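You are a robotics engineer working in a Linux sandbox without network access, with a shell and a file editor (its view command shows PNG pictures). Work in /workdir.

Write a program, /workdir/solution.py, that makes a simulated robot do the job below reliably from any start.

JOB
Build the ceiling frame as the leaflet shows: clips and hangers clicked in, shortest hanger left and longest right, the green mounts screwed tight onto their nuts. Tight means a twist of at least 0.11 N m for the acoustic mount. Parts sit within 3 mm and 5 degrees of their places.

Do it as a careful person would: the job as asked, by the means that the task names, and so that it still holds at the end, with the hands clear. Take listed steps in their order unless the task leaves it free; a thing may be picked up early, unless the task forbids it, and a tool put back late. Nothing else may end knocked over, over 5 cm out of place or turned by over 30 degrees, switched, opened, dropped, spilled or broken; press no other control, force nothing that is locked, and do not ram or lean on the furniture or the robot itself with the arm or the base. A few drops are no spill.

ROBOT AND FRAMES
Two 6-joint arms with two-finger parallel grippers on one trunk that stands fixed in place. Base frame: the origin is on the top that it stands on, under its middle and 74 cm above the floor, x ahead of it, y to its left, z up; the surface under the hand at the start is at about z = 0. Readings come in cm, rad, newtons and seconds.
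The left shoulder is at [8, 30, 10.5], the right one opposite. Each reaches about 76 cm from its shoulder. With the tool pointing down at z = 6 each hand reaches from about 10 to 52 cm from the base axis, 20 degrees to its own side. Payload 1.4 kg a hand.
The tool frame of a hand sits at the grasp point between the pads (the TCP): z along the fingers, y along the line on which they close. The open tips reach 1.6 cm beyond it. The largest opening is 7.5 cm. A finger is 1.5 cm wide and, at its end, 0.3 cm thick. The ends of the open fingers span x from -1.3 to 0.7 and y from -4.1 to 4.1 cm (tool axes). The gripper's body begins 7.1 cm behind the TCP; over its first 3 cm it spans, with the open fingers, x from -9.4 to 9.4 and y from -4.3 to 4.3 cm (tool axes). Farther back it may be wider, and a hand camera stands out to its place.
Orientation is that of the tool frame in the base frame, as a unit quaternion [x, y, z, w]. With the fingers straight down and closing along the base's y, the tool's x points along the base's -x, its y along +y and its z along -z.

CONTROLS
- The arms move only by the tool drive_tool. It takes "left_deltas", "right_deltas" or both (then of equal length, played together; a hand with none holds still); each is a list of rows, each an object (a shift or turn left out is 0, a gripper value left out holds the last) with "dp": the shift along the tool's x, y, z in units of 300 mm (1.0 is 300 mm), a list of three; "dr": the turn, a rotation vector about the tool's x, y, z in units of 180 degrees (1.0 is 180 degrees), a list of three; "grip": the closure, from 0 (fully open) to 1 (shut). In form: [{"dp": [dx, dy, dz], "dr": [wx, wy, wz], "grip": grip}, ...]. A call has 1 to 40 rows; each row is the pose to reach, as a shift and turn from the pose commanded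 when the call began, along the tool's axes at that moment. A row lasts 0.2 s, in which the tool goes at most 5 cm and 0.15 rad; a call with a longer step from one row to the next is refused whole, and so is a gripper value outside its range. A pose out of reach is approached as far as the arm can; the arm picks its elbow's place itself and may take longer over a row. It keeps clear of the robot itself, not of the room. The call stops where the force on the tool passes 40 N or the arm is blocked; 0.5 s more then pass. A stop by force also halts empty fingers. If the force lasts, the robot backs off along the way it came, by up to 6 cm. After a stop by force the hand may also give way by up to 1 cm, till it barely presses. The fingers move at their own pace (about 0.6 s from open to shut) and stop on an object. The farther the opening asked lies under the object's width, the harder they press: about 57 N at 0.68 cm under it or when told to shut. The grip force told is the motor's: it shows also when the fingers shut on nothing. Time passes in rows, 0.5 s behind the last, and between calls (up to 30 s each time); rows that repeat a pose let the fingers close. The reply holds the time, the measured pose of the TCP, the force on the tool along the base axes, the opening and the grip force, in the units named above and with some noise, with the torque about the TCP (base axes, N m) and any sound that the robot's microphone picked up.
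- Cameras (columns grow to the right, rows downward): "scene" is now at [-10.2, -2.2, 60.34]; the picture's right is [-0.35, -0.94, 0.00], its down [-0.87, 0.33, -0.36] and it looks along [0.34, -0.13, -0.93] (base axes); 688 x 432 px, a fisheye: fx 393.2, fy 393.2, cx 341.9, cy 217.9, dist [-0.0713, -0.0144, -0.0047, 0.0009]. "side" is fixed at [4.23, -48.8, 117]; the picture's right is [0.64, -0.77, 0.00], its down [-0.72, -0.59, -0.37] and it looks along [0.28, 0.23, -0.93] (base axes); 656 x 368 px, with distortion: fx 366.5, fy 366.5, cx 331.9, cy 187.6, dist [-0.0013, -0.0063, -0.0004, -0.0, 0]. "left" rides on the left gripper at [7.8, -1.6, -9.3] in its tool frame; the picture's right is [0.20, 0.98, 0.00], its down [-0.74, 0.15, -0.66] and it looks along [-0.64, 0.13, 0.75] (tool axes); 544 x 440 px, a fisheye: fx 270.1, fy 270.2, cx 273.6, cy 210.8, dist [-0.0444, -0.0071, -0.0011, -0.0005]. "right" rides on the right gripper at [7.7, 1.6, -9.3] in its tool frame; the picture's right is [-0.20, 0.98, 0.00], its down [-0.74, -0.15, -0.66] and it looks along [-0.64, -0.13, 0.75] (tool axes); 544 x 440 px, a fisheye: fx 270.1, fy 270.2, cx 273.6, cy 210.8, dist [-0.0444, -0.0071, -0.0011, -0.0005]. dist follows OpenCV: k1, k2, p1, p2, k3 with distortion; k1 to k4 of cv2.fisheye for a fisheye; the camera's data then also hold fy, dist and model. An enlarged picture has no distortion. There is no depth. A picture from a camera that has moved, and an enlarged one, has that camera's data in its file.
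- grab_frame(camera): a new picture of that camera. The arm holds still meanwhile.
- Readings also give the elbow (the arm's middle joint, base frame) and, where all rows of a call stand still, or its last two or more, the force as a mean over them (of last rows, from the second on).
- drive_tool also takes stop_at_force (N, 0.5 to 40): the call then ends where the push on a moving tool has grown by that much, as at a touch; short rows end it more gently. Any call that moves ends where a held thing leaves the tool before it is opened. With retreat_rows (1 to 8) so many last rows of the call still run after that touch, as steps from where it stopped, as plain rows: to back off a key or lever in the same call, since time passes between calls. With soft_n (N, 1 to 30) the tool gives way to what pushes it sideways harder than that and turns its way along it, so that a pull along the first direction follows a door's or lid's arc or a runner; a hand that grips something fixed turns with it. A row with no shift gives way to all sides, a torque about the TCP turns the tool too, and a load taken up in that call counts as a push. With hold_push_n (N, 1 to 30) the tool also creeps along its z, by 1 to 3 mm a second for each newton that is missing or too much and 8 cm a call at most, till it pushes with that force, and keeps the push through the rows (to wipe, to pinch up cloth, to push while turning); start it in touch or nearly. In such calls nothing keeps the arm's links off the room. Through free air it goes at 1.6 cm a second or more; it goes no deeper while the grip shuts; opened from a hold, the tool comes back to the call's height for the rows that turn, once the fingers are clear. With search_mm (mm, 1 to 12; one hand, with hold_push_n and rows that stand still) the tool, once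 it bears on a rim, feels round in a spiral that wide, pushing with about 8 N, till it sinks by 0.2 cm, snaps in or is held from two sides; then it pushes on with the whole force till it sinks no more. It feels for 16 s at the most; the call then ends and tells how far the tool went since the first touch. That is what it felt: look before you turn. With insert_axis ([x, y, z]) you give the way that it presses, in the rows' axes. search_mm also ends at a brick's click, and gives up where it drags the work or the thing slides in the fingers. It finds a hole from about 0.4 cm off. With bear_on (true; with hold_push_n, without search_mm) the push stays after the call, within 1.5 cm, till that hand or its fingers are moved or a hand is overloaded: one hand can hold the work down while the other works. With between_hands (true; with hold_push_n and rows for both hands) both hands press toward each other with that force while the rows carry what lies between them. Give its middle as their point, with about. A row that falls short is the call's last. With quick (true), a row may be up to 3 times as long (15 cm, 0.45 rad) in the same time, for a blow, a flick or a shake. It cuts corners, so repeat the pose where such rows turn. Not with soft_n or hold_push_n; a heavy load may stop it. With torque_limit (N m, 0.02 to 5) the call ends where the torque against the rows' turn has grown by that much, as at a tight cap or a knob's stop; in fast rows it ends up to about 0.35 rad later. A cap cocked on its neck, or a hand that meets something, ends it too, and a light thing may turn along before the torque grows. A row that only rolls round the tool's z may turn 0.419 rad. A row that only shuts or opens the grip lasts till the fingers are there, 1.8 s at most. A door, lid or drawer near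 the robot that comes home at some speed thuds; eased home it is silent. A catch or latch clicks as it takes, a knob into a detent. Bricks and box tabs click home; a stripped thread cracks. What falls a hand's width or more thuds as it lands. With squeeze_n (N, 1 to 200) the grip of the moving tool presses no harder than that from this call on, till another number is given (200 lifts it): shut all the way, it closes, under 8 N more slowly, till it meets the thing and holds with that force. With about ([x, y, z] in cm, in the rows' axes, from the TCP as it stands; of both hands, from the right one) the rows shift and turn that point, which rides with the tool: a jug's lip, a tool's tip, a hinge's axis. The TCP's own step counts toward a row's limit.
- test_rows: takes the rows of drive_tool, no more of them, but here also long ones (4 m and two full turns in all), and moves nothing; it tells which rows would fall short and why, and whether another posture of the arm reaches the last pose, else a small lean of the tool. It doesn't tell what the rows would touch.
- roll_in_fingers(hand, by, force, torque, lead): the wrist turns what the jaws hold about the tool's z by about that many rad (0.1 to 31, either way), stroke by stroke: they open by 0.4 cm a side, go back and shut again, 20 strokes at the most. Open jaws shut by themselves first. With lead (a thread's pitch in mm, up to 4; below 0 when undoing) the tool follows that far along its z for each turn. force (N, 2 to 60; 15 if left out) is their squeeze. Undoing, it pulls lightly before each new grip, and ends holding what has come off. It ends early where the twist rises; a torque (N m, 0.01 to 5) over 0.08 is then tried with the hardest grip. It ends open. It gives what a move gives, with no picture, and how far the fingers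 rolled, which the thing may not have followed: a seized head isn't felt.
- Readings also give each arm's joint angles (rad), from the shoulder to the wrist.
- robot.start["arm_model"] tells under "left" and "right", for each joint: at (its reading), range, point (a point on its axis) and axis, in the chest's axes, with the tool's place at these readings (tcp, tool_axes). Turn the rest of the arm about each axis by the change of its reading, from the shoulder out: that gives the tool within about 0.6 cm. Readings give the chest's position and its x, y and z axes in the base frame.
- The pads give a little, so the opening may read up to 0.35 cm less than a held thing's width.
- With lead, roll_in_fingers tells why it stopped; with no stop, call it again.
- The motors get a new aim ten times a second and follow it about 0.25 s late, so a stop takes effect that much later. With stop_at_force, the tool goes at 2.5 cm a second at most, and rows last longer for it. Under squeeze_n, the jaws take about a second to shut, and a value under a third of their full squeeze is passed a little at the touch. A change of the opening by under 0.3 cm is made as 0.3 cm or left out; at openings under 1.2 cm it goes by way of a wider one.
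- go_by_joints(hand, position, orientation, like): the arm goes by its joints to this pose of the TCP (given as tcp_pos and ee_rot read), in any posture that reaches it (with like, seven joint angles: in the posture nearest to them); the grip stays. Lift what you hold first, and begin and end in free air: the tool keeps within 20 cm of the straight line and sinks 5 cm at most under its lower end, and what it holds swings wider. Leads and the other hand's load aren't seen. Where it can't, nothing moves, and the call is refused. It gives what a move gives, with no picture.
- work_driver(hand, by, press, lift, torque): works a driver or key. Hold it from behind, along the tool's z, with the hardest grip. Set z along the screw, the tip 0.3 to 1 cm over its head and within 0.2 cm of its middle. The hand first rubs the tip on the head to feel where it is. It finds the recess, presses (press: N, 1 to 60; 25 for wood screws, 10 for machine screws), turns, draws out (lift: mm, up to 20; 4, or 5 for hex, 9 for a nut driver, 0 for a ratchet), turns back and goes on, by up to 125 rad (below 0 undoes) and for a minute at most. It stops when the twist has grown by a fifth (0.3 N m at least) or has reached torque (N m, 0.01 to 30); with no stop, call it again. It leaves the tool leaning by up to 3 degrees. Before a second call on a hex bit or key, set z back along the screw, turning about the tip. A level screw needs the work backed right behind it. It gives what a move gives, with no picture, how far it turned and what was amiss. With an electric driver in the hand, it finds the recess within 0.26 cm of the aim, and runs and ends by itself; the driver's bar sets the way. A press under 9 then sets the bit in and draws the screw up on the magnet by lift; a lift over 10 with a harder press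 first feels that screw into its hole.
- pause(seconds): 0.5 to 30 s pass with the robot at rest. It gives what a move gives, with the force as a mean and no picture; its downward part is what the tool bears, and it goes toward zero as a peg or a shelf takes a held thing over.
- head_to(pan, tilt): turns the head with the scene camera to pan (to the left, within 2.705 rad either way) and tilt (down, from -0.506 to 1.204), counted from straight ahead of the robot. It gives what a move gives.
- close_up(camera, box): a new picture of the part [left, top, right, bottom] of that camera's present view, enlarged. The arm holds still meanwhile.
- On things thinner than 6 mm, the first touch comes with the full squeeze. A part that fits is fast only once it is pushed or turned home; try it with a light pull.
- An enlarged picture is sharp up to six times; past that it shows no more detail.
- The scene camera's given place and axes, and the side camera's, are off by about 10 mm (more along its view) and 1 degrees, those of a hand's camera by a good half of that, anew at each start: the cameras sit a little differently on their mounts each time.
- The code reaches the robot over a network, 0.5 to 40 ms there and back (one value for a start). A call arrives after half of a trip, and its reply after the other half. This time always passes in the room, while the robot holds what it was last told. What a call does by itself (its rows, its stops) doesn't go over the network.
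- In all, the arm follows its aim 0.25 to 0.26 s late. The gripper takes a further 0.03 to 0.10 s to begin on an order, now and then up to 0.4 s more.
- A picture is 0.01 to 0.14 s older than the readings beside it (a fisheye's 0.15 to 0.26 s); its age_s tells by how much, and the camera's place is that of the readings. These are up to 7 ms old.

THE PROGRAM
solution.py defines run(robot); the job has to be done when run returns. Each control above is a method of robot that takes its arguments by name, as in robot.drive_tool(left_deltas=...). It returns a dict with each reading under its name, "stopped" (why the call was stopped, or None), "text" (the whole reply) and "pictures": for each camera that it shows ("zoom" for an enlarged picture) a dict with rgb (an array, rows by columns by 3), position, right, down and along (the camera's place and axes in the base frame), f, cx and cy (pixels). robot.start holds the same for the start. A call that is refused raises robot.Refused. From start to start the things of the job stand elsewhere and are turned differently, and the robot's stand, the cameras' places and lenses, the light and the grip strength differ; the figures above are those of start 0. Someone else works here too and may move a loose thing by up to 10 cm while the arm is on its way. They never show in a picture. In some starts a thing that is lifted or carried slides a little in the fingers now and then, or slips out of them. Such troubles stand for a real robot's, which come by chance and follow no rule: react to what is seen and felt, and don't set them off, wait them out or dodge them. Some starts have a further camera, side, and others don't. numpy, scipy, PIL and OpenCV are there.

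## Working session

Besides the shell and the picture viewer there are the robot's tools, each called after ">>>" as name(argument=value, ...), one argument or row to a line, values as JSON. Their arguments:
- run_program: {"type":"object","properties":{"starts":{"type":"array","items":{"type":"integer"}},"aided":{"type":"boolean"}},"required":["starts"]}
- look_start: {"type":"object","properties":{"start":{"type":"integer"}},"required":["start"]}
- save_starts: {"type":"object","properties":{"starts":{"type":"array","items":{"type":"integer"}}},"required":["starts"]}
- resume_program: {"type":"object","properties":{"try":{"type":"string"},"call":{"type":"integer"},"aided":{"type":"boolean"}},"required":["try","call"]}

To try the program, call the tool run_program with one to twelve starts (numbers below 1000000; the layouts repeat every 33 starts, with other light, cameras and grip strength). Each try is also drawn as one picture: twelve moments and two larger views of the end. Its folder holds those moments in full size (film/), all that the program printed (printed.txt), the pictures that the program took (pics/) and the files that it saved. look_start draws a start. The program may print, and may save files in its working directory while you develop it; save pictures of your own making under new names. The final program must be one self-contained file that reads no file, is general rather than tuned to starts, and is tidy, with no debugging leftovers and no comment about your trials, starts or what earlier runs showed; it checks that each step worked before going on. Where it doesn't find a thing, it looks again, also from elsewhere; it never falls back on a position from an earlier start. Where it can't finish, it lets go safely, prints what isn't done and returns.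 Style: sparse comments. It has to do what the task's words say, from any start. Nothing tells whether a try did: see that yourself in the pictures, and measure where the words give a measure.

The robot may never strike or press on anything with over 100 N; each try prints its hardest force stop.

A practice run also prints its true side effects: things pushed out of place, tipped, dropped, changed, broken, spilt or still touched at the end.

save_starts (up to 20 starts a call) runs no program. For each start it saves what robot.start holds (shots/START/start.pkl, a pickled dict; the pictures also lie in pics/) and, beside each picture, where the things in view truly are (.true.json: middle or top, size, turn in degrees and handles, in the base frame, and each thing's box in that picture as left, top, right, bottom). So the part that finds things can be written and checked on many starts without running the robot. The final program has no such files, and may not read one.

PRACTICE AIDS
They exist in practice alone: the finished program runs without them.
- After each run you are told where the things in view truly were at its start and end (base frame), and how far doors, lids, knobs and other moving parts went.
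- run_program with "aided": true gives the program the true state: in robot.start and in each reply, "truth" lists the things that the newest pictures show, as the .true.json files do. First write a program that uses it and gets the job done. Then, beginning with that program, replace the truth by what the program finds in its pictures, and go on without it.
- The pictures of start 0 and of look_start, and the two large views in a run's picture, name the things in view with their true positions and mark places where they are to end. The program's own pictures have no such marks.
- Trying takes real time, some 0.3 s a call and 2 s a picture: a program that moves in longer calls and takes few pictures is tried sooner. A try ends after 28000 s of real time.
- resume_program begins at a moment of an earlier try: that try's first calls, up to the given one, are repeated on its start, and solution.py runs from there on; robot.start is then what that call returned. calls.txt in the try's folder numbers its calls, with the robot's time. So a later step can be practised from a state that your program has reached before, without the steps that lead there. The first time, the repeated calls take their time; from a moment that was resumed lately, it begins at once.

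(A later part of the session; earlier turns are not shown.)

>>> run_program(
  starts=[530,532,533,535,537,538,540,541,543,544,546,547],
  aided=false,
)

```text
start 530: the program ran to its end; ended at 2041 s after 1273 calls; force stops 0; side effects: none; picture: runs/056_start530/film.png
truly, at the start (base frame, cm): long channel middle [28.2, -24.1, 0.9], turned 9.0 degrees; long channel middle [29.7, -34.3, 0.9], turned -2.0 degrees; short channel middle [14.1, -6.1, 0.9], turned 82.0 degrees; short channel middle [22.3, 21.0, 0.9], turned 12.0 degrees; short channel middle [36.6, 36.2, 0.9], turned -4.0 degrees; saddle clip middle [16.6, -49.6, 1.6], turned -125.0 degrees; saddle clip middle [22.9, -58.5, 1.6], turned -149.0 degrees; saddle clip middle [34.9, -50.6, 1.6], turned 21.0 degrees; saddle clip middle [25.0, -50.0, 1.6], turned -116.0 degrees; saddle clip middle [51.0, -37.6, 1.6], turned -80.0 degrees; saddle clip middle [53.4, -47.1, 1.6], turned 157.0 degrees; short hanger middle [38.0, 47.2, 1.3], turned -28.0 degrees; medium hanger middle [27.9, 50.5, 1.3], turned -110.0 degrees; long hanger middle [18.1, 45.4, 1.0], turned -52.0 degrees; acoustic mount middle [44.0, 20.5, 1.5], turned 54.0 degrees; acoustic mount middle [46.3, 28.3, 1.5], turned -105.0 degrees
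truly, at the end (base frame, cm): long channel middle [28.8, -2.0, 2.1], turned 90.0 degrees; long channel middle [43.2, -2.0, 2.1], turned 90.0 degrees; short channel middle [36.0, -2.0, 3.9], turned 0.0 degrees; short channel middle [36.0, -12.5, 3.9], turned 180.0 degrees; short channel middle [36.1, 8.5, 3.9], turned 0.0 degrees; saddle clip middle [28.8, -12.5, 3.5], turned -90.0 degrees; saddle clip middle [43.2, -12.5, 3.5], turned -90.0 degrees; saddle clip middle [28.8, 8.5, 3.5], turned 90.0 degrees; saddle clip middle [28.8, -2.0, 3.5], turned -90.0 degrees; saddle clip middle [43.2, -2.0, 3.5], turned -89.0 degrees; saddle clip middle [43.2, 8.5, 3.5], turned -90.0 degrees; short hanger middle [36.1, 8.5, 7.0], turned 180.0 degrees; medium hanger middle [36.0, -2.0, 8.0], turned 0.0 degrees; long hanger middle [36.0, -12.5, 9.0], turned 0.0 degrees; acoustic mount middle [36.1, 8.5, 11.0], turned -122.0 degrees; acoustic mount middle [36.0, -2.0, 13.0], turned 136.0 degrees
Setback: the short channel does not lie in its place
Setback: the short channel does not go in
Setback: the clip does not go in
Setback: the clip does not go in
The ceiling frame is built.

start 532: the program ran to its end; ended at 1911 s after 1173 calls; force stops 0; side effects: none; picture: runs/056_start532/film.png
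truly, at the start (base frame, cm): long channel middle [27.5, -40.4, 0.9], turned 176.0 degrees; long channel middle [39.3, -49.5, 0.9], turned -1.0 degrees; short channel middle [33.0, 4.9, 0.9], turned -2.0 degrees; short channel middle [39.5, 14.3, 0.9], turned -3.0 degrees; short channel middle [30.5, 21.3, 0.9], turned 0.0 degrees; saddle clip middle [15.6, -48.8, 1.6], turned -103.0 degrees; saddle clip middle [25.0, -63.1, 1.6], turned -55.0 degrees; saddle clip middle [32.9, -57.0, 1.6], turned -69.0 degrees; saddle clip middle [44.1, -71.9, 1.6], turned -71.0 degrees; saddle clip middle [41.0, -58.4, 1.6], turned -98.0 degrees; saddle clip middle [49.5, -59.0, 1.6], turned -5.0 degrees; short hanger middle [18.5, 38.5, 1.3], turned 175.0 degrees; medium hanger middle [54.9, 37.1, 1.3], turned 106.0 degrees; long hanger middle [11.0, 16.6, 1.0], turned -162.0 degrees; acoustic mount middle [55.4, 6.5, 1.5], turned -7.0 degrees; acoustic mount middle [61.2, 13.1, 1.5], turned -152.0 degrees
truly, at the end (base frame, cm): long channel middle [28.8, -17.0, 2.1], turned -90.0 degrees; long channel middle [43.2, -17.0, 2.1], turned 90.0 degrees; short channel middle [36.0, -27.5, 3.9], turned 0.0 degrees; short channel middle [36.0, -17.0, 3.9], turned 0.0 degrees; short channel middle [36.0, -6.5, 3.9], turned 0.0 degrees; saddle clip middle [28.8, -27.5, 3.5], turned -90.0 degrees; saddle clip middle [28.8, -17.0, 3.5], turned -90.0 degrees; saddle clip middle [43.2, -27.5, 3.5], turned -90.0 degrees; saddle clip middle [28.8, -6.5, 3.5], turned -90.0 degrees; saddle clip middle [43.2, -17.0, 3.5], turned -90.0 degrees; saddle clip middle [43.2, -6.5, 3.5], turned 90.0 degrees; short hanger middle [36.0, -6.5, 7.0], turned -1.0 degrees; medium hanger middle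 [36.0, -17.0, 8.0], turned 0.0 degrees; long hanger middle [36.0, -27.5, 9.0], turned -1.0 degrees; acoustic mount middle [36.0, -6.5, 11.0], turned -20.0 degrees; acoustic mount middle [36.0, -17.0, 13.0], turned 97.0 degrees
Setback: the short channel does not lie in its place
Setback: the clip does not go in
The ceiling frame is built.

start 533: the program ran to its end; ended at 2045 s after 1294 calls; force stops 0; side effects: none; picture: runs/056_start533/film.png
truly, at the start (base frame, cm): long channel middle [33.5, 0.8, 0.9], turned -176.0 degrees; long channel middle [36.5, -8.5, 0.9], turned 1.0 degrees; short channel middle [23.3, 44.8, 0.9], turned 6.0 degrees; short channel middle [20.1, 54.9, 0.9], turned -3.0 degrees; short channel middle [33.0, 62.5, 0.9], turned -1.0 degrees; saddle clip middle [13.4, -4.8, 1.6], turned -55.0 degrees; saddle clip middle [28.4, -32.3, 1.6], turned -46.0 degrees; saddle clip middle [31.4, -20.9, 1.6], turned -72.0 degrees; saddle clip middle [37.3, -33.9, 1.6], turned 174.0 degrees; saddle clip middle [49.5, -19.2, 1.6], turned 165.0 degrees; saddle clip middle [51.9, -28.7, 1.6], turned 179.0 degrees; short hanger middle [41.1, 75.4, 1.3], turned 67.0 degrees; medium hanger middle [52.0, 72.7, 1.3], turned 24.0 degrees; long hanger middle [23.0, 74.5, 1.0], turned 82.0 degrees; acoustic mount middle [41.3, 48.1, 1.5], turned 75.0 degrees; acoustic mount middle [61.7, 49.4, 1.5], turned 104.0 degrees
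truly, at the end (base frame, cm): long channel middle [43.1, 23.0, 2.1], turned 90.0 degrees; long channel middle [28.8, 23.0, 2.1], turned -90.0 degrees; short channel middle [36.0, 33.5, 3.9], turned 0.0 degrees; short channel middle [36.0, 23.0, 3.9], turned 0.0 degrees; short channel middle [36.0, 12.5, 3.9], turned 0.0 degrees; saddle clip middle [28.8, 33.5, 3.5], turned -90.0 degrees; saddle clip middle [28.8, 12.5, 3.5], turned 91.0 degrees; saddle clip middle [43.1, 33.5, 3.5], turned -90.0 degrees; saddle clip middle [28.8, 23.0, 3.5], turned 90.0 degrees; saddle clip middle [43.1, 23.0, 3.5], turned -90.0 degrees; saddle clip middle [43.1, 12.5, 3.5], turned -89.0 degrees; short hanger middle [36.0, 33.5, 7.0], turned 0.0 degrees; medium hanger middle [36.0, 23.0, 8.0], turned 0.0 degrees; long hanger middle [36.0, 12.5, 9.0], turned 0.0 degrees; acoustic mount middle [36.0, 33.5, 11.0], turned 63.0 degrees; acoustic mount middle [36.0, 23.0, 13.0], turned 65.0 degrees
Setback: the long channel does not go in
The ceiling frame is built.

start 535: the program ran to its end; ended at 1997 s after 1234 calls; force stops 0; side effects: none; picture: runs/056_start535/film.png
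truly, at the start (base frame, cm): long channel middle [21.0, -17.8, 0.9], turned -14.0 degrees; long channel middle [43.9, -28.9, 0.9], turned 0.0 degrees; short channel middle [33.9, 25.4, 0.9], turned 6.0 degrees; short channel middle [33.0, 34.5, 0.9], turned 0.0 degrees; short channel middle [38.2, 46.0, 0.9], turned 176.0 degrees; saddle clip middle [21.5, -39.0, 1.6], turned 3.0 degrees; saddle clip middle [10.8, -46.8, 1.6], turned -96.0 degrees; saddle clip middle [29.6, -41.3, 1.6], turned -129.0 degrees; saddle clip middle [27.5, -50.3, 1.6], turned -108.0 degrees; saddle clip middle [44.2, -47.2, 1.6], turned 171.0 degrees; saddle clip middle [53.5, -51.2, 1.6], turned 176.0 degrees; short hanger middle [34.5, 53.2, 1.3], turned -174.0 degrees; medium hanger middle [54.2, 55.1, 1.3], turned 148.0 degrees; long hanger middle [18.5, 47.1, 1.0], turned -121.0 degrees; acoustic mount middle [50.9, 30.4, 1.5], turned -71.0 degrees; acoustic mount middle [60.0, 32.5, 1.5], turned 45.0 degrees
truly, at the end (base frame, cm): long channel middle [43.2, 3.0, 2.1], turned 90.0 degrees; long channel middle [28.8, 3.0, 2.1], turned 90.0 degrees; short channel middle [36.0, 3.0, 3.9], turned 0.0 degrees; short channel middle [36.0, 13.5, 3.9], turned 0.0 degrees; short channel middle [36.0, -7.5, 3.9], turned 180.0 degrees; saddle clip middle [43.2, -7.5, 3.5], turned 91.0 degrees; saddle clip middle [43.2, 13.5, 3.5], turned 89.0 degrees; saddle clip middle [28.8, -7.5, 3.5], turned -90.0 degrees; saddle clip middle [28.8, 3.0, 3.5], turned -90.0 degrees; saddle clip middle [28.8, 13.5, 3.5], turned -90.0 degrees; saddle clip middle [43.2, 3.0, 3.5], turned -89.0 degrees; short hanger middle [36.0, 13.5, 7.0], turned 180.0 degrees; medium hanger middle [36.0, 3.0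, 8.0], turned 180.0 degrees; long hanger middle [36.0, -7.5, 9.0], turned 179.0 degrees; acoustic mount middle [36.0, 13.5, 11.0], turned -45.0 degrees; acoustic mount middle [36.0, 3.0, 13.0], turned -44.0 degrees
Setback: the long channel does not go in
Setback: the clip does not go in
The ceiling frame is built.

start 537: the program ran to its end; ended at 1976 s after 1188 calls; force stops 0; side effects: none; picture: runs/056_start537/film.png
truly, at the start (base frame, cm): long channel middle [30.3, -39.6, 0.9], turned -6.0 degrees; long channel middle [41.2, -48.8, 0.9], turned -178.0 degrees; short channel middle [27.7, 5.0, 0.9], turned -3.0 degrees; short channel middle [30.8, 13.6, 0.9], turned -7.0 degrees; short channel middle [26.2, 25.6, 0.9], turned -2.0 degrees; saddle clip middle [18.6, -51.4, 1.6], turned 78.0 degrees; saddle clip middle [7.9, -57.1, 1.6], turned 33.0 degrees; saddle clip middle [32.6, -60.0, 1.6], turned -84.0 degrees; saddle clip middle [34.8, -69.7, 1.6], turned 29.0 degrees; saddle clip middle [48.9, -59.3, 1.6], turned -84.0 degrees; saddle clip middle [44.7, -68.7, 1.6], turned -132.0 degrees; short hanger middle [35.5, 36.5, 1.3], turned -17.0 degrees; medium hanger middle [50.6, 35.7, 1.3], turned 19.0 degrees; long hanger middle [15.1, 42.2, 0.8], turned 53.0 degrees; acoustic mount middle [46.9, 7.5, 1.5], turned -74.0 degrees; acoustic mount middle [53.7, 16.1, 1.5], turned -68.0 degrees
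truly, at the end (base frame, cm): long channel middle [28.8, -17.0, 2.1], turned 90.0 degrees; long channel middle [43.2, -17.0, 2.1], turned -90.0 degrees; short channel middle [36.0, -27.5, 3.9], turned 0.0 degrees; short channel middle [36.0, -6.5, 3.9], turned 0.0 degrees; short channel middle [36.0, -17.0, 3.9], turned 0.0 degrees; saddle clip middle [28.8, -27.5, 3.5], turned 90.0 degrees; saddle clip middle [28.8, -17.0, 3.5], turned 90.0 degrees; saddle clip middle [28.8, -6.5, 3.5], turned -89.0 degrees; saddle clip middle [43.2, -27.5, 3.5], turned 91.0 degrees; saddle clip middle [43.2, -17.0, 3.5], turned -90.0 degrees; saddle clip middle [43.2, -6.5, 3.5], turned -90.0 degrees; short hanger middle [36.0, -6.5, 7.0], turned 0.0 degrees; medium hanger middle [36.0, -17.0, 8.0], turned 0.0 degrees; long hanger middle [36.0, -27.5, 9.0], turned 0.0 degrees; acoustic mount middle [36.0, -6.5, 11.0], turned -71.0 degrees; acoustic mount middle [36.0, -17.0, 13.0], turned -159.0 degrees
The ceiling frame is built.

start 538: the program ran to its end; ended at 1881 s after 1154 calls; force stops 0; side effects: none; picture: runs/056_start538/film.png
truly, at the start (base frame, cm): long channel middle [35.6, -41.2, 0.9], turned 0.0 degrees; long channel middle [29.6, -49.1, 0.9], turned -6.0 degrees; short channel middle [35.4, 15.3, 0.9], turned 104.0 degrees; short channel middle [14.7, -4.2, 0.9], turned 108.0 degrees; short channel middle [12.3, 17.1, 0.9], turned 0.0 degrees; saddle clip middle [26.0, -62.0, 1.6], turned -75.0 degrees; saddle clip middle [19.2, -60.3, 1.6], turned 86.0 degrees; saddle clip middle [33.0, -57.6, 1.6], turned -91.0 degrees; saddle clip middle [26.1, -72.9, 1.6], turned 125.0 degrees; saddle clip middle [41.7, -58.2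, 1.6], turned -109.0 degrees; saddle clip middle [52.7, -58.5, 1.6], turned 153.0 degrees; short hanger middle [35.5, 35.8, 1.3], turned -54.0 degrees; medium hanger middle [47.5, 36.0, 1.3], turned -71.0 degrees; long hanger middle [18.0, 27.6, 1.0], turned -44.0 degrees; acoustic mount middle [46.5, 8.2, 1.5], turned 140.0 degrees; acoustic mount middle [56.0, 12.4, 1.5], turned -19.0 degrees
truly, at the end (base frame, cm): long channel middle [43.2, -17.0, 2.1], turned -90.0 degrees; long channel middle [28.8, -17.0, 2.1], turned 90.0 degrees; short channel middle [36.0, -6.5, 3.9], turned 180.0 degrees; short channel middle [36.0, -27.5, 3.9], turned 0.0 degrees; short channel middle [36.0, -17.0, 3.9], turned 0.0 degrees; saddle clip middle [28.8, -6.5, 3.5], turned -90.0 degrees; saddle clip middle [28.9, -27.5, 3.5], turned 91.0 degrees; saddle clip middle [28.8, -17.0, 3.5], turned -90.0 degrees; saddle clip middle [43.2, -17.0, 3.5], turned -90.0 degrees; saddle clip middle [43.2, -27.5, 3.5], turned -89.0 degrees; saddle clip middle [43.2, -6.5, 3.5], turned 89.0 degrees; short hanger middle [36.0, -6.5, 7.0], turned 0.0 degrees; medium hanger middle [36.0, -17.0, 8.0], turned 180.0 degrees; long hanger middle [36.0, -27.5, 9.0], turned -1.0 degrees; acoustic mount middle [36.0, -6.5, 11.0], turned 86.0 degrees; acoustic mount middle [36.0, -17.0, 13.0], turned -167.0 degrees
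Setback: the long channel does not go in
Setback: the clip does not go in
The ceiling frame is built.

start 540: the program ran to its end; ended at 1932 s after 1160 calls; force stops 0; side effects: none; picture: runs/056_start540/film.png
truly, at the start (base frame, cm): long channel middle [35.6, 0.2, 0.9], turned 0.0 degrees; long channel middle [48.7, -7.9, 0.9], turned -6.0 degrees; short channel middle [31.2, 45.7, 0.9], turned 0.0 degrees; short channel middle [14.0, 55.0, 0.9], turned 3.0 degrees; short channel middle [33.0, 62.5, 0.9], turned -1.0 degrees; saddle clip middle [24.4, -9.9, 1.6], turned 7.0 degrees; saddle clip middle [23.7, -33.7, 1.6], turned -117.0 degrees; saddle clip middle [25.7, -19.2, 1.6], turned -98.0 degrees; saddle clip middle [36.4, -18.1, 1.6], turned -92.0 degrees; saddle clip middle [35.0, -29.0, 1.6], turned -59.0 degrees; saddle clip middle [52.8, -25.3, 1.6], turned -104.0 degrees; short hanger middle [31.7, 72.0, 1.3], turned 84.0 degrees; medium hanger middle [40.2, 71.7, 1.3], turned -159.0 degrees; long hanger middle [19.6, 73.8, 1.0], turned -161.0 degrees; acoustic mount middle [51.8, 53.7, 1.5], turned -57.0 degrees; acoustic mount middle [56.5, 61.9, 1.5], turned 20.0 degrees
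truly, at the end (base frame, cm): long channel middle [28.9, 23.0, 2.1], turned -90.0 degrees; long channel middle [43.2, 23.0, 2.1], turned -90.0 degrees; short channel middle [36.0, 33.5, 3.9], turned 0.0 degrees; short channel middle [36.0, 23.0, 3.9], turned 0.0 degrees; short channel middle [36.1, 12.5, 3.9], turned 0.0 degrees; saddle clip middle [28.9, 33.5, 3.5], turned 90.0 degrees; saddle clip middle [28.9, 12.5, 3.5], turned 90.0 degrees; saddle clip middle [28.9, 23.0, 3.5], turned -90.0 degrees; saddle clip middle [43.2, 23.0, 3.5], turned 90.0 degrees; saddle clip middle [43.2, 33.5, 3.5], turned 90.0 degrees; saddle clip middle [43.2, 12.5, 3.5], turned 90.0 degrees; short hanger middle [36.0, 33.5, 7.0], turned 0.0 degrees; medium hanger middle [36.0, 23.0, 8.0], turned 0.0 degrees; long hanger middle [36.1, 12.5, 9.0], turned -180.0 degrees; acoustic mount middle [36.0, 33.5, 11.0], turned -80.0 degrees; acoustic mount middle [36.0, 23.0, 13.0], turned -68.0 degrees
Setback: the short hanger is not seen in the fingers
The ceiling frame is built.

start 541: the program ran to its end; ended at 1804 s after 1089 calls; force stops 0; side effects: none; picture: runs/056_start541/film.png
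truly, at the start (base frame, cm): long channel middle [21.4, -50.5, 0.9], turned 175.0 degrees; long channel middle [39.5, -59.0, 0.9], turned 178.0 degrees; short channel middle [34.7, -4.1, 0.9], turned 0.0 degrees; short channel middle [35.5, 7.4, 0.9], turned -5.0 degrees; short channel middle [12.2, 2.3, 0.9], turned 69.0 degrees; saddle clip middle [15.2, -60.9, 1.6], turned 20.0 degrees; saddle clip middle [22.9, -72.8, 1.6], turned -39.0 degrees; saddle clip middle [31.4, -68.8, 1.6], turned -92.0 degrees; saddle clip middle [30.7, -76.7, 1.6], turned -92.0 degrees; saddle clip middle [47.1, -71.2, 1.6], turned -99.0 degrees; saddle clip middle [38.3, -67.3, 1.6], turned -92.0 degrees; short hanger middle [44.8, 26.5, 1.3], turned 128.0 degrees; medium hanger middle [44.6, 19.5, 1.3], turned 99.0 degrees; long hanger middle [31.8, 19.6, 1.0], turned 104.0 degrees; acoustic mount middle [54.5, -0.6, 1.5], turned -148.0 degrees; acoustic mount middle [64.5, -0.5, 1.5], turned 57.0 degrees
truly, at the end (base frame, cm): long channel middle [28.8, -27.0, 2.1], turned 90.0 degrees; long channel middle [43.2, -27.0, 2.1], turned -90.0 degrees; short channel middle [36.0, -27.0, 3.9], turned 0.0 degrees; short channel middle [36.0, -16.5, 3.9], turned 0.0 degrees; short channel middle [36.0, -37.5, 3.9], turned 0.0 degrees; saddle clip middle [28.8, -27.0, 3.5], turned 90.0 degrees; saddle clip middle [28.8, -16.5, 3.5], turned 90.0 degrees; saddle clip middle [28.8, -37.5, 3.5], turned -90.0 degrees; saddle clip middle [43.2, -16.5, 3.5], turned -90.0 degrees; saddle clip middle [43.3, -37.5, 3.5], turned -90.0 degrees; saddle clip middle [43.2, -27.0, 3.5], turned -91.0 degrees; short hanger middle [36.0, -16.5, 7.0], turned 0.0 degrees; medium hanger middle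 [36.0, -27.0, 8.0], turned 0.0 degrees; long hanger middle [36.0, -37.5, 9.0], turned 0.0 degrees; acoustic mount middle [36.0, -16.5, 11.0], turned -179.0 degrees; acoustic mount middle [36.0, -27.0, 13.0], turned -62.0 degrees
Setback: the long channel does not go in
Setback: the short channel does not go in
The ceiling frame is built.

start 543: the program ran to its end; ended at 1962 s after 1175 calls; force stops 0; side effects: none; picture: runs/056_start543/film.png
truly, at the start (base frame, cm): long channel middle [36.4, -40.9, 0.9], turned -1.0 degrees; long channel middle [39.1, -75.8, 0.9], turned 178.0 degrees; short channel middle [33.9, 6.6, 0.9], turned -2.0 degrees; short channel middle [31.8, 15.2, 0.9], turned 3.0 degrees; short channel middle [26.5, 22.6, 0.9], turned 0.0 degrees; saddle clip middle [19.5, -50.3, 1.6], turned 158.0 degrees; saddle clip middle [11.6, -59.1, 1.6], turned -36.0 degrees; saddle clip middle [35.2, -59.4, 1.6], turned -131.0 degrees; saddle clip middle [25.7, -59.0, 1.6], turned 81.0 degrees; saddle clip middle [40.4, -48.9, 1.6], turned -24.0 degrees; saddle clip middle [40.8, -67.6, 1.6], turned 18.0 degrees; short hanger middle [37.7, 37.0, 1.3], turned -123.0 degrees; medium hanger middle [50.2, 37.0, 1.3], turned -148.0 degrees; long hanger middle [21.0, 34.3, 1.0], turned 133.0 degrees; acoustic mount middle [59.5, 9.1, 1.5], turned 127.0 degrees; acoustic mount middle [48.8, 19.6, 1.5], turned -177.0 degrees
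truly, at the end (base frame, cm): long channel middle [28.8, -17.0, 2.1], turned 90.0 degrees; long channel middle [43.2, -17.0, 2.1], turned 90.0 degrees; short channel middle [36.0, -27.5, 3.9], turned 0.0 degrees; short channel middle [36.0, -6.5, 3.9], turned 0.0 degrees; short channel middle [36.0, -17.0, 3.9], turned 180.0 degrees; saddle clip middle [28.8, -27.5, 3.5], turned -90.0 degrees; saddle clip middle [28.8, -17.0, 3.5], turned 90.0 degrees; saddle clip middle [43.2, -17.0, 3.5], turned -90.0 degrees; saddle clip middle [28.8, -6.5, 3.5], turned 90.0 degrees; saddle clip middle [43.2, -27.5, 3.5], turned 91.0 degrees; saddle clip middle [43.2, -6.5, 3.5], turned 91.0 degrees; short hanger middle [36.0, -6.5, 7.0], turned -1.0 degrees; medium hanger middle [36.0, -17.0, 8.0], turned 0.0 degrees; long hanger middle [36.0, -27.5, 9.0], turned 0.0 degrees; acoustic mount middle [36.0, -6.5, 11.0], turned 19.0 degrees; acoustic mount middle [36.0, -17.0, 13.0], turned 135.0 degrees
Setback: the long channel does not go in
Setback: the clip does not go in
The ceiling frame is built.

start 544: the program ran to its end; ended at 2020 s after 1289 calls; force stops 0; side effects: none; picture: runs/056_start544/film.png
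truly, at the start (base frame, cm): long channel middle [31.2, 1.1, 0.9], turned -1.0 degrees; long channel middle [39.1, -7.2, 0.9], turned -179.0 degrees; short channel middle [21.6, 42.7, 0.9], turned -171.0 degrees; short channel middle [29.0, 51.4, 0.9], turned 1.0 degrees; short channel middle [34.2, 59.8, 0.9], turned 2.0 degrees; saddle clip middle [11.3, -2.9, 1.6], turned 1.0 degrees; saddle clip middle [28.7, -15.5, 1.6], turned -62.0 degrees; saddle clip middle [43.0, -20.7, 1.6], turned -87.0 degrees; saddle clip middle [30.7, -30.5, 1.6], turned 114.0 degrees; saddle clip middle [59.9, -3.6, 1.6], turned 46.0 degrees; saddle clip middle [45.0, -29.3, 1.6], turned -105.0 degrees; short hanger middle [34.6, 78.9, 1.3], turned 159.0 degrees; medium hanger middle [31.2, 70.2, 1.3], turned 35.0 degrees; long hanger middle [14.4, 71.8, 1.0], turned -15.0 degrees; acoustic mount middle [45.8, 48.9, 1.5], turned -48.0 degrees; acoustic mount middle [56.7, 54.2, 1.5], turned -44.0 degrees
truly, at the end (base frame, cm): long channel middle [28.9, 23.0, 2.1], turned -90.0 degrees; long channel middle [43.2, 23.0, 2.1], turned 90.0 degrees; short channel middle [36.0, 33.5, 3.9], turned 180.0 degrees; short channel middle [36.0, 23.0, 3.9], turned 0.0 degrees; short channel middle [36.0, 12.5, 3.9], turned 0.0 degrees; saddle clip middle [43.2, 12.5, 3.5], turned 90.0 degrees; saddle clip middle [28.9, 23.0, 3.5], turned -91.0 degrees; saddle clip middle [28.9, 12.5, 3.5], turned -90.0 degrees; saddle clip middle [28.9, 33.5, 3.5], turned 90.0 degrees; saddle clip middle [43.2, 33.5, 3.5], turned 89.0 degrees; saddle clip middle [43.2, 23.0, 3.5], turned -90.0 degrees; short hanger middle [36.0, 33.5, 7.0], turned 180.0 degrees; medium hanger middle [36.0, 23.0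, 8.0], turned 0.0 degrees; long hanger middle [36.0, 12.5, 9.0], turned -180.0 degrees; acoustic mount middle [36.0, 33.5, 11.0], turned -58.0 degrees; acoustic mount middle [36.0, 23.0, 13.0], turned -85.0 degrees
Setback: the clip does not go in
Setback: the fingers do not get to the long hanger
The ceiling frame is built.

start 546: the program ran to its end; ended at 1890 s after 1169 calls; force stops 0; side effects: none; picture: runs/056_start546/film.png
truly, at the start (base frame, cm): long channel middle [26.9, -39.6, 0.9], turned -7.0 degrees; long channel middle [39.3, -48.8, 0.9], turned 4.0 degrees; short channel middle [32.2, 5.5, 0.9], turned 9.0 degrees; short channel middle [35.4, 15.1, 0.9], turned -2.0 degrees; short channel middle [30.4, 23.7, 0.9], turned 2.0 degrees; saddle clip middle [14.4, -52.1, 1.6], turned -100.0 degrees; saddle clip middle [16.5, -69.3, 1.6], turned -142.0 degrees; saddle clip middle [37.4, -57.0, 1.6], turned -104.0 degrees; saddle clip middle [35.5, -68.3, 1.6], turned -27.0 degrees; saddle clip middle [48.2, -58.7, 1.6], turned -58.0 degrees; saddle clip middle [50.5, -72.0, 1.6], turned -165.0 degrees; short hanger middle [38.4, 37.6, 1.3], turned -33.0 degrees; medium hanger middle [49.9, 30.5, 1.3], turned 161.0 degrees; long hanger middle [18.2, 35.0, 1.0], turned -28.0 degrees; acoustic mount middle [48.4, 4.4, 1.5], turned 38.0 degrees; acoustic mount middle [60.9, 14.0, 1.5], turned 95.0 degrees
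truly, at the end (base frame, cm): long channel middle [28.8, -16.9, 2.1], turned 90.0 degrees; long channel middle [43.2, -17.0, 2.1], turned 90.0 degrees; short channel middle [36.0, -27.5, 3.9], turned 0.0 degrees; short channel middle [36.0, -6.5, 3.9], turned 0.0 degrees; short channel middle [36.0, -17.0, 3.9], turned 180.0 degrees; saddle clip middle [28.8, -27.4, 3.5], turned -90.0 degrees; saddle clip middle [28.8, -16.9, 3.5], turned -90.0 degrees; saddle clip middle [28.8, -6.4, 3.5], turned -90.0 degrees; saddle clip middle [43.2, -27.5, 3.5], turned 90.0 degrees; saddle clip middle [43.2, -17.0, 3.5], turned -90.0 degrees; saddle clip middle [43.2, -6.5, 3.5], turned -90.0 degrees; short hanger middle [36.0, -6.5, 7.0], turned 0.0 degrees; medium hanger middle [36.0, -17.0, 8.0], turned 0.0 degrees; long hanger middle [36.0, -27.5, 9.0], turned -1.0 degrees; acoustic mount middle [36.0, -6.5, 11.0], turned 48.0 degrees; acoustic mount middle [36.0, -17.0, 13.0], turned -47.0 degrees
Setback: the clip does not go in
Setback: the mount does not go in
The ceiling frame is built.

start 547: the program ran to its end; ended at 1933 s after 1192 calls; force stops 0; side effects: none; picture: runs/056_start547/film.png
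truly, at the start (base frame, cm): long channel middle [32.6, -49.2, 0.9], turned -3.0 degrees; long channel middle [38.0, -58.2, 0.9], turned -2.0 degrees; short channel middle [21.2, -4.8, 0.9], turned 166.0 degrees; short channel middle [33.0, 4.5, 0.9], turned 0.0 degrees; short channel middle [18.0, 11.6, 0.9], turned 4.0 degrees; saddle clip middle [3.9, -56.1, 1.6], turned -84.0 degrees; saddle clip middle [13.0, -77.2, 1.6], turned 152.0 degrees; saddle clip middle [27.0, -68.9, 1.6], turned -122.0 degrees; saddle clip middle [32.8, -79.0, 1.6], turned -22.0 degrees; saddle clip middle [52.6, -65.7, 1.6], turned -101.0 degrees; saddle clip middle [43.5, -78.4, 1.6], turned -8.0 degrees; short hanger middle [33.6, 17.8, 1.3], turned -90.0 degrees; medium hanger middle [53.4, 17.7, 1.3], turned 123.0 degrees; long hanger middle [19.1, 27.0, 1.0], turned 70.0 degrees; acoustic mount middle [45.1, -6.4, 1.5], turned -138.0 degrees; acoustic mount middle [59.1, 8.5, 1.5], turned 55.0 degrees
truly, at the end (base frame, cm): long channel middle [28.8, -27.0, 2.1], turned -90.0 degrees; long channel middle [43.2, -27.0, 2.1], turned 90.0 degrees; short channel middle [36.0, -27.0, 3.9], turned 180.0 degrees; short channel middle [36.0, -37.5, 3.9], turned 0.0 degrees; short channel middle [36.0, -16.5, 3.9], turned 0.0 degrees; saddle clip middle [28.8, -27.0, 3.5], turned 90.0 degrees; saddle clip middle [43.2, -27.0, 3.5], turned -89.0 degrees; saddle clip middle [28.8, -16.5, 3.5], turned -90.0 degrees; saddle clip middle [43.2, -37.5, 3.5], turned 90.0 degrees; saddle clip middle [43.2, -16.5, 3.5], turned -89.0 degrees; saddle clip middle [28.8, -37.5, 3.5], turned 90.0 degrees; short hanger middle [36.0, -16.5, 7.0], turned 1.0 degrees; medium hanger middle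 [36.0, -27.0, 8.0], turned 0.0 degrees; long hanger middle [36.0, -37.5, 9.0], turned 0.0 degrees; acoustic mount middle [36.0, -16.5, 11.0], turned -139.0 degrees; acoustic mount middle [36.0, -27.0, 13.0], turned 1.0 degrees
Setback: the long channel does not go in
Setback: the clip does not go in
Setback: the clip does not go in
Setback: the clip does not click in
Setback: the short hanger is gone
The ceiling frame is built.
```

```bash
cd /workdir; cmp solution.py /tmp/solution_clean2.py && cmp solution.py runs/056_start547/solution.py && echo same; cat dev/ends.py; python3 dev/ends.py 056; ls runs/056_start547/film | tail -4
```

```text
same
import sys,glob,cv2,numpy as np
ims=[]
for r in sorted(glob.glob('/workdir/runs/%s_*'%sys.argv[1])):
    im=cv2.imread(sorted(glob.glob(r+'/film/*.png'))[-1]); h,w=im.shape[:2]
    im=(255*(im/255)**.75).astype('u1'); im=cv2.resize(im,(460,290),interpolation=cv2.INTER_AREA)
    cv2.putText(im,r.split('start')[-1],(5,20),0,.7,(0,255,255),2); ims.append(im)
while len(ims)%3: ims.append(ims[0]*0)
cv2.imwrite('/workdir/out/m.png',np.vstack([np.hstack(ims[i:i+3]) for i in range(0,len(ims),3)]))
08_1050s.png
09_1302s.png
10_1611s.png
11_1933s.png
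```

View /workdir/out/m.png

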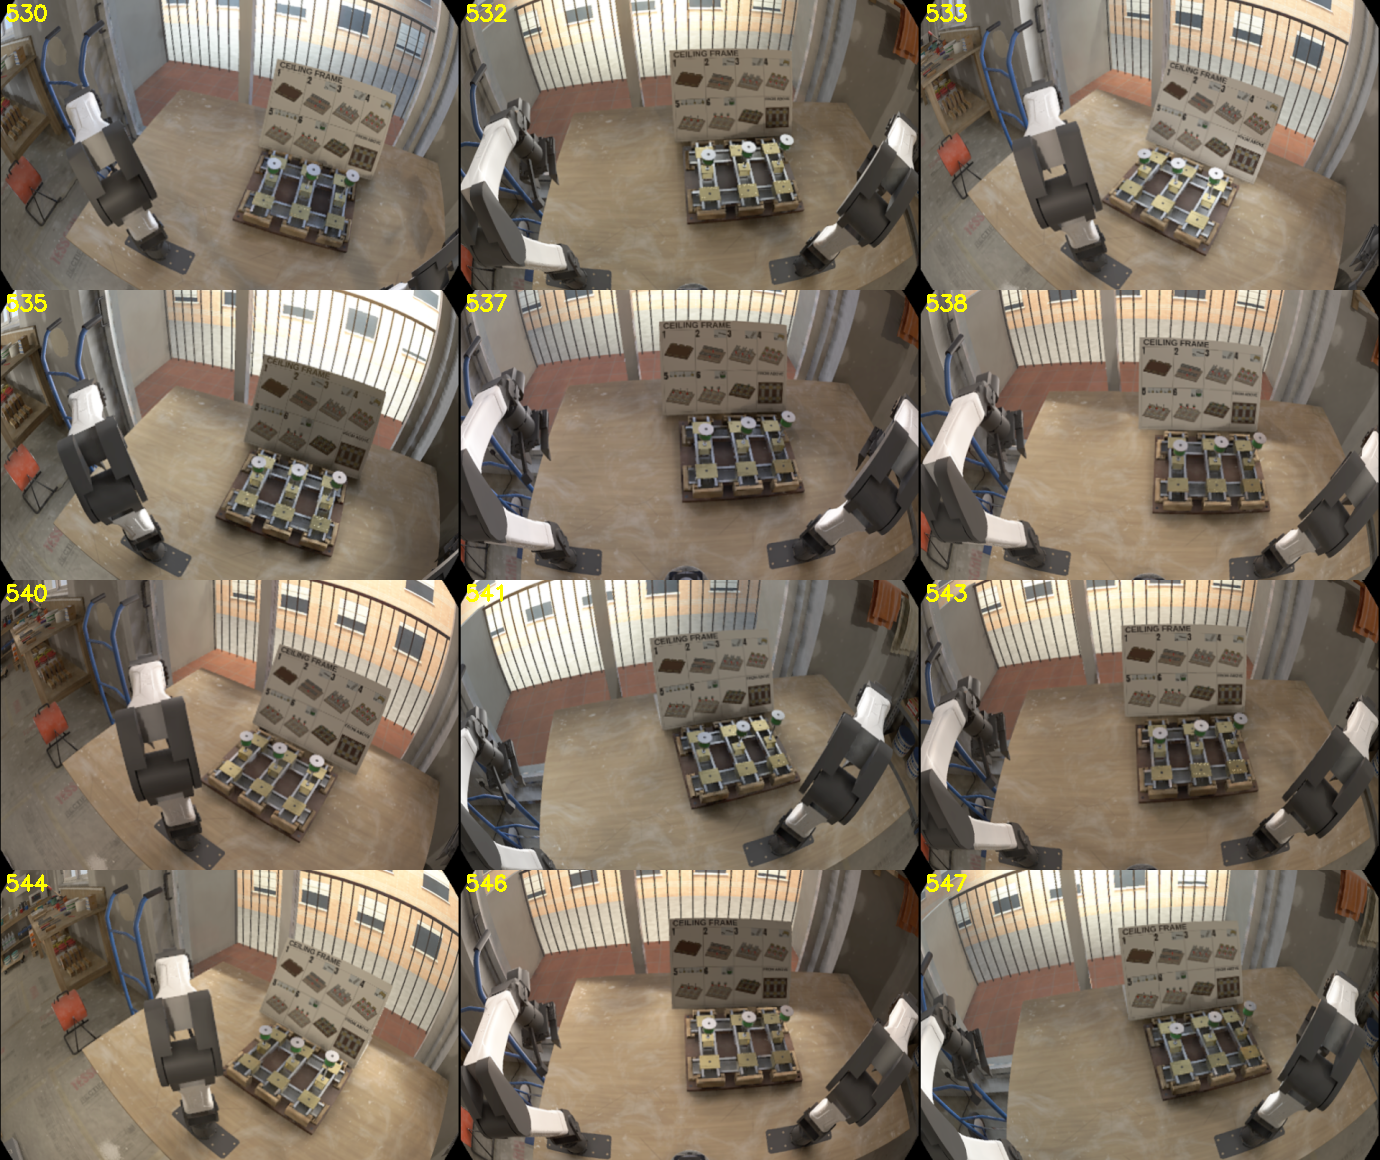

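```bash
cd /workdir; cmp solution.py /tmp/solution_clean2.py && echo same; ls runs | tail -15; wc solution.py; grep -n "open(\|truth\|imwrite\|pickle\|np.save\|np.load" solution.py | head; grep -n "#" solution.py | head -60
```

```text
same
053_start427
054_start409
055_start420
056_start530
056_start532
056_start533
056_start535
056_start537
056_start538
056_start540
056_start541
056_start543
056_start544
056_start546
056_start547
  2225  13363 109754 solution.py
30:# ---------------------------------------------------------------- geometry
200:# ---------------------------------------------------------------- the things
394:# The head's pole and the arms' bases as boxes, and the balls round a hand that the robot keeps off them
401:# The places in the jig's frame, step by step
409:# ---------------------------------------------------------------- vision
694:# ---------------------------------------------------------------- kinematics
700:STIFFNESS = np.array([80, 80, 80, 10, 10, 10.0])  # N m / rad
787:# ---------------------------------------------------------------- the robot
903:        # base shift and tilt, joint offsets, joint sag per N m, camera shift and turn
1091:# ---------------------------------------------------------------- what is where
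1402:# ---------------------------------------------------------------- planning
1598:        # Let go aslant, the mount topples onto its side, from where it can be righted
1627:# ---------------------------------------------------------------- finding things and getting about
1878:# ---------------------------------------------------------------- handling
1881:TIGHT = 0.5  # N m as read; well over what is asked plus the wrist's own friction
1883:# Ways in for a part's lower end: outward, up, tilt in degrees
```

```bash
cd /workdir; ls runs | sed 's/.*start//' | sort -n | uniq | tr '\n' ' '; echo; ls runs/056_start547; echo; cat runs/056_start547/printed.txt | head -60; echo; wc -l runs/056_start547/calls.txt; ls runs/056_start547/pics | wc -l
```

```text
0 1 2 3 4 5 6 7 8 9 10 11 12 13 14 15 16 17 18 19 20 21 22 23 24 25 26 27 28 29 30 31 32 33 34 35 36 37 38 39 41 43 44 45 46 48 49 50 52 53 54 55 56 57 58 59 64 74 77 79 100 103 106 109 112 115 118 121 124 127 130 134 201 204 207 210 213 216 219 222 225 228 233 236 330 331 333 336 338 341 344 347 350 353 356 359 400 403 406 409 412 415 418 420 421 424 427 530 532 533 535 537 538 540 541 543 544 546 547 
calls.txt
film
film.png
pics
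printed.txt
solution.py

Setback: the long channel does not go in
Setback: the clip does not go in
Setback: the clip does not go in
Setback: the clip does not click in
Setback: the short hanger is gone
The ceiling frame is built.

1192 runs/056_start547/calls.txt
594
```

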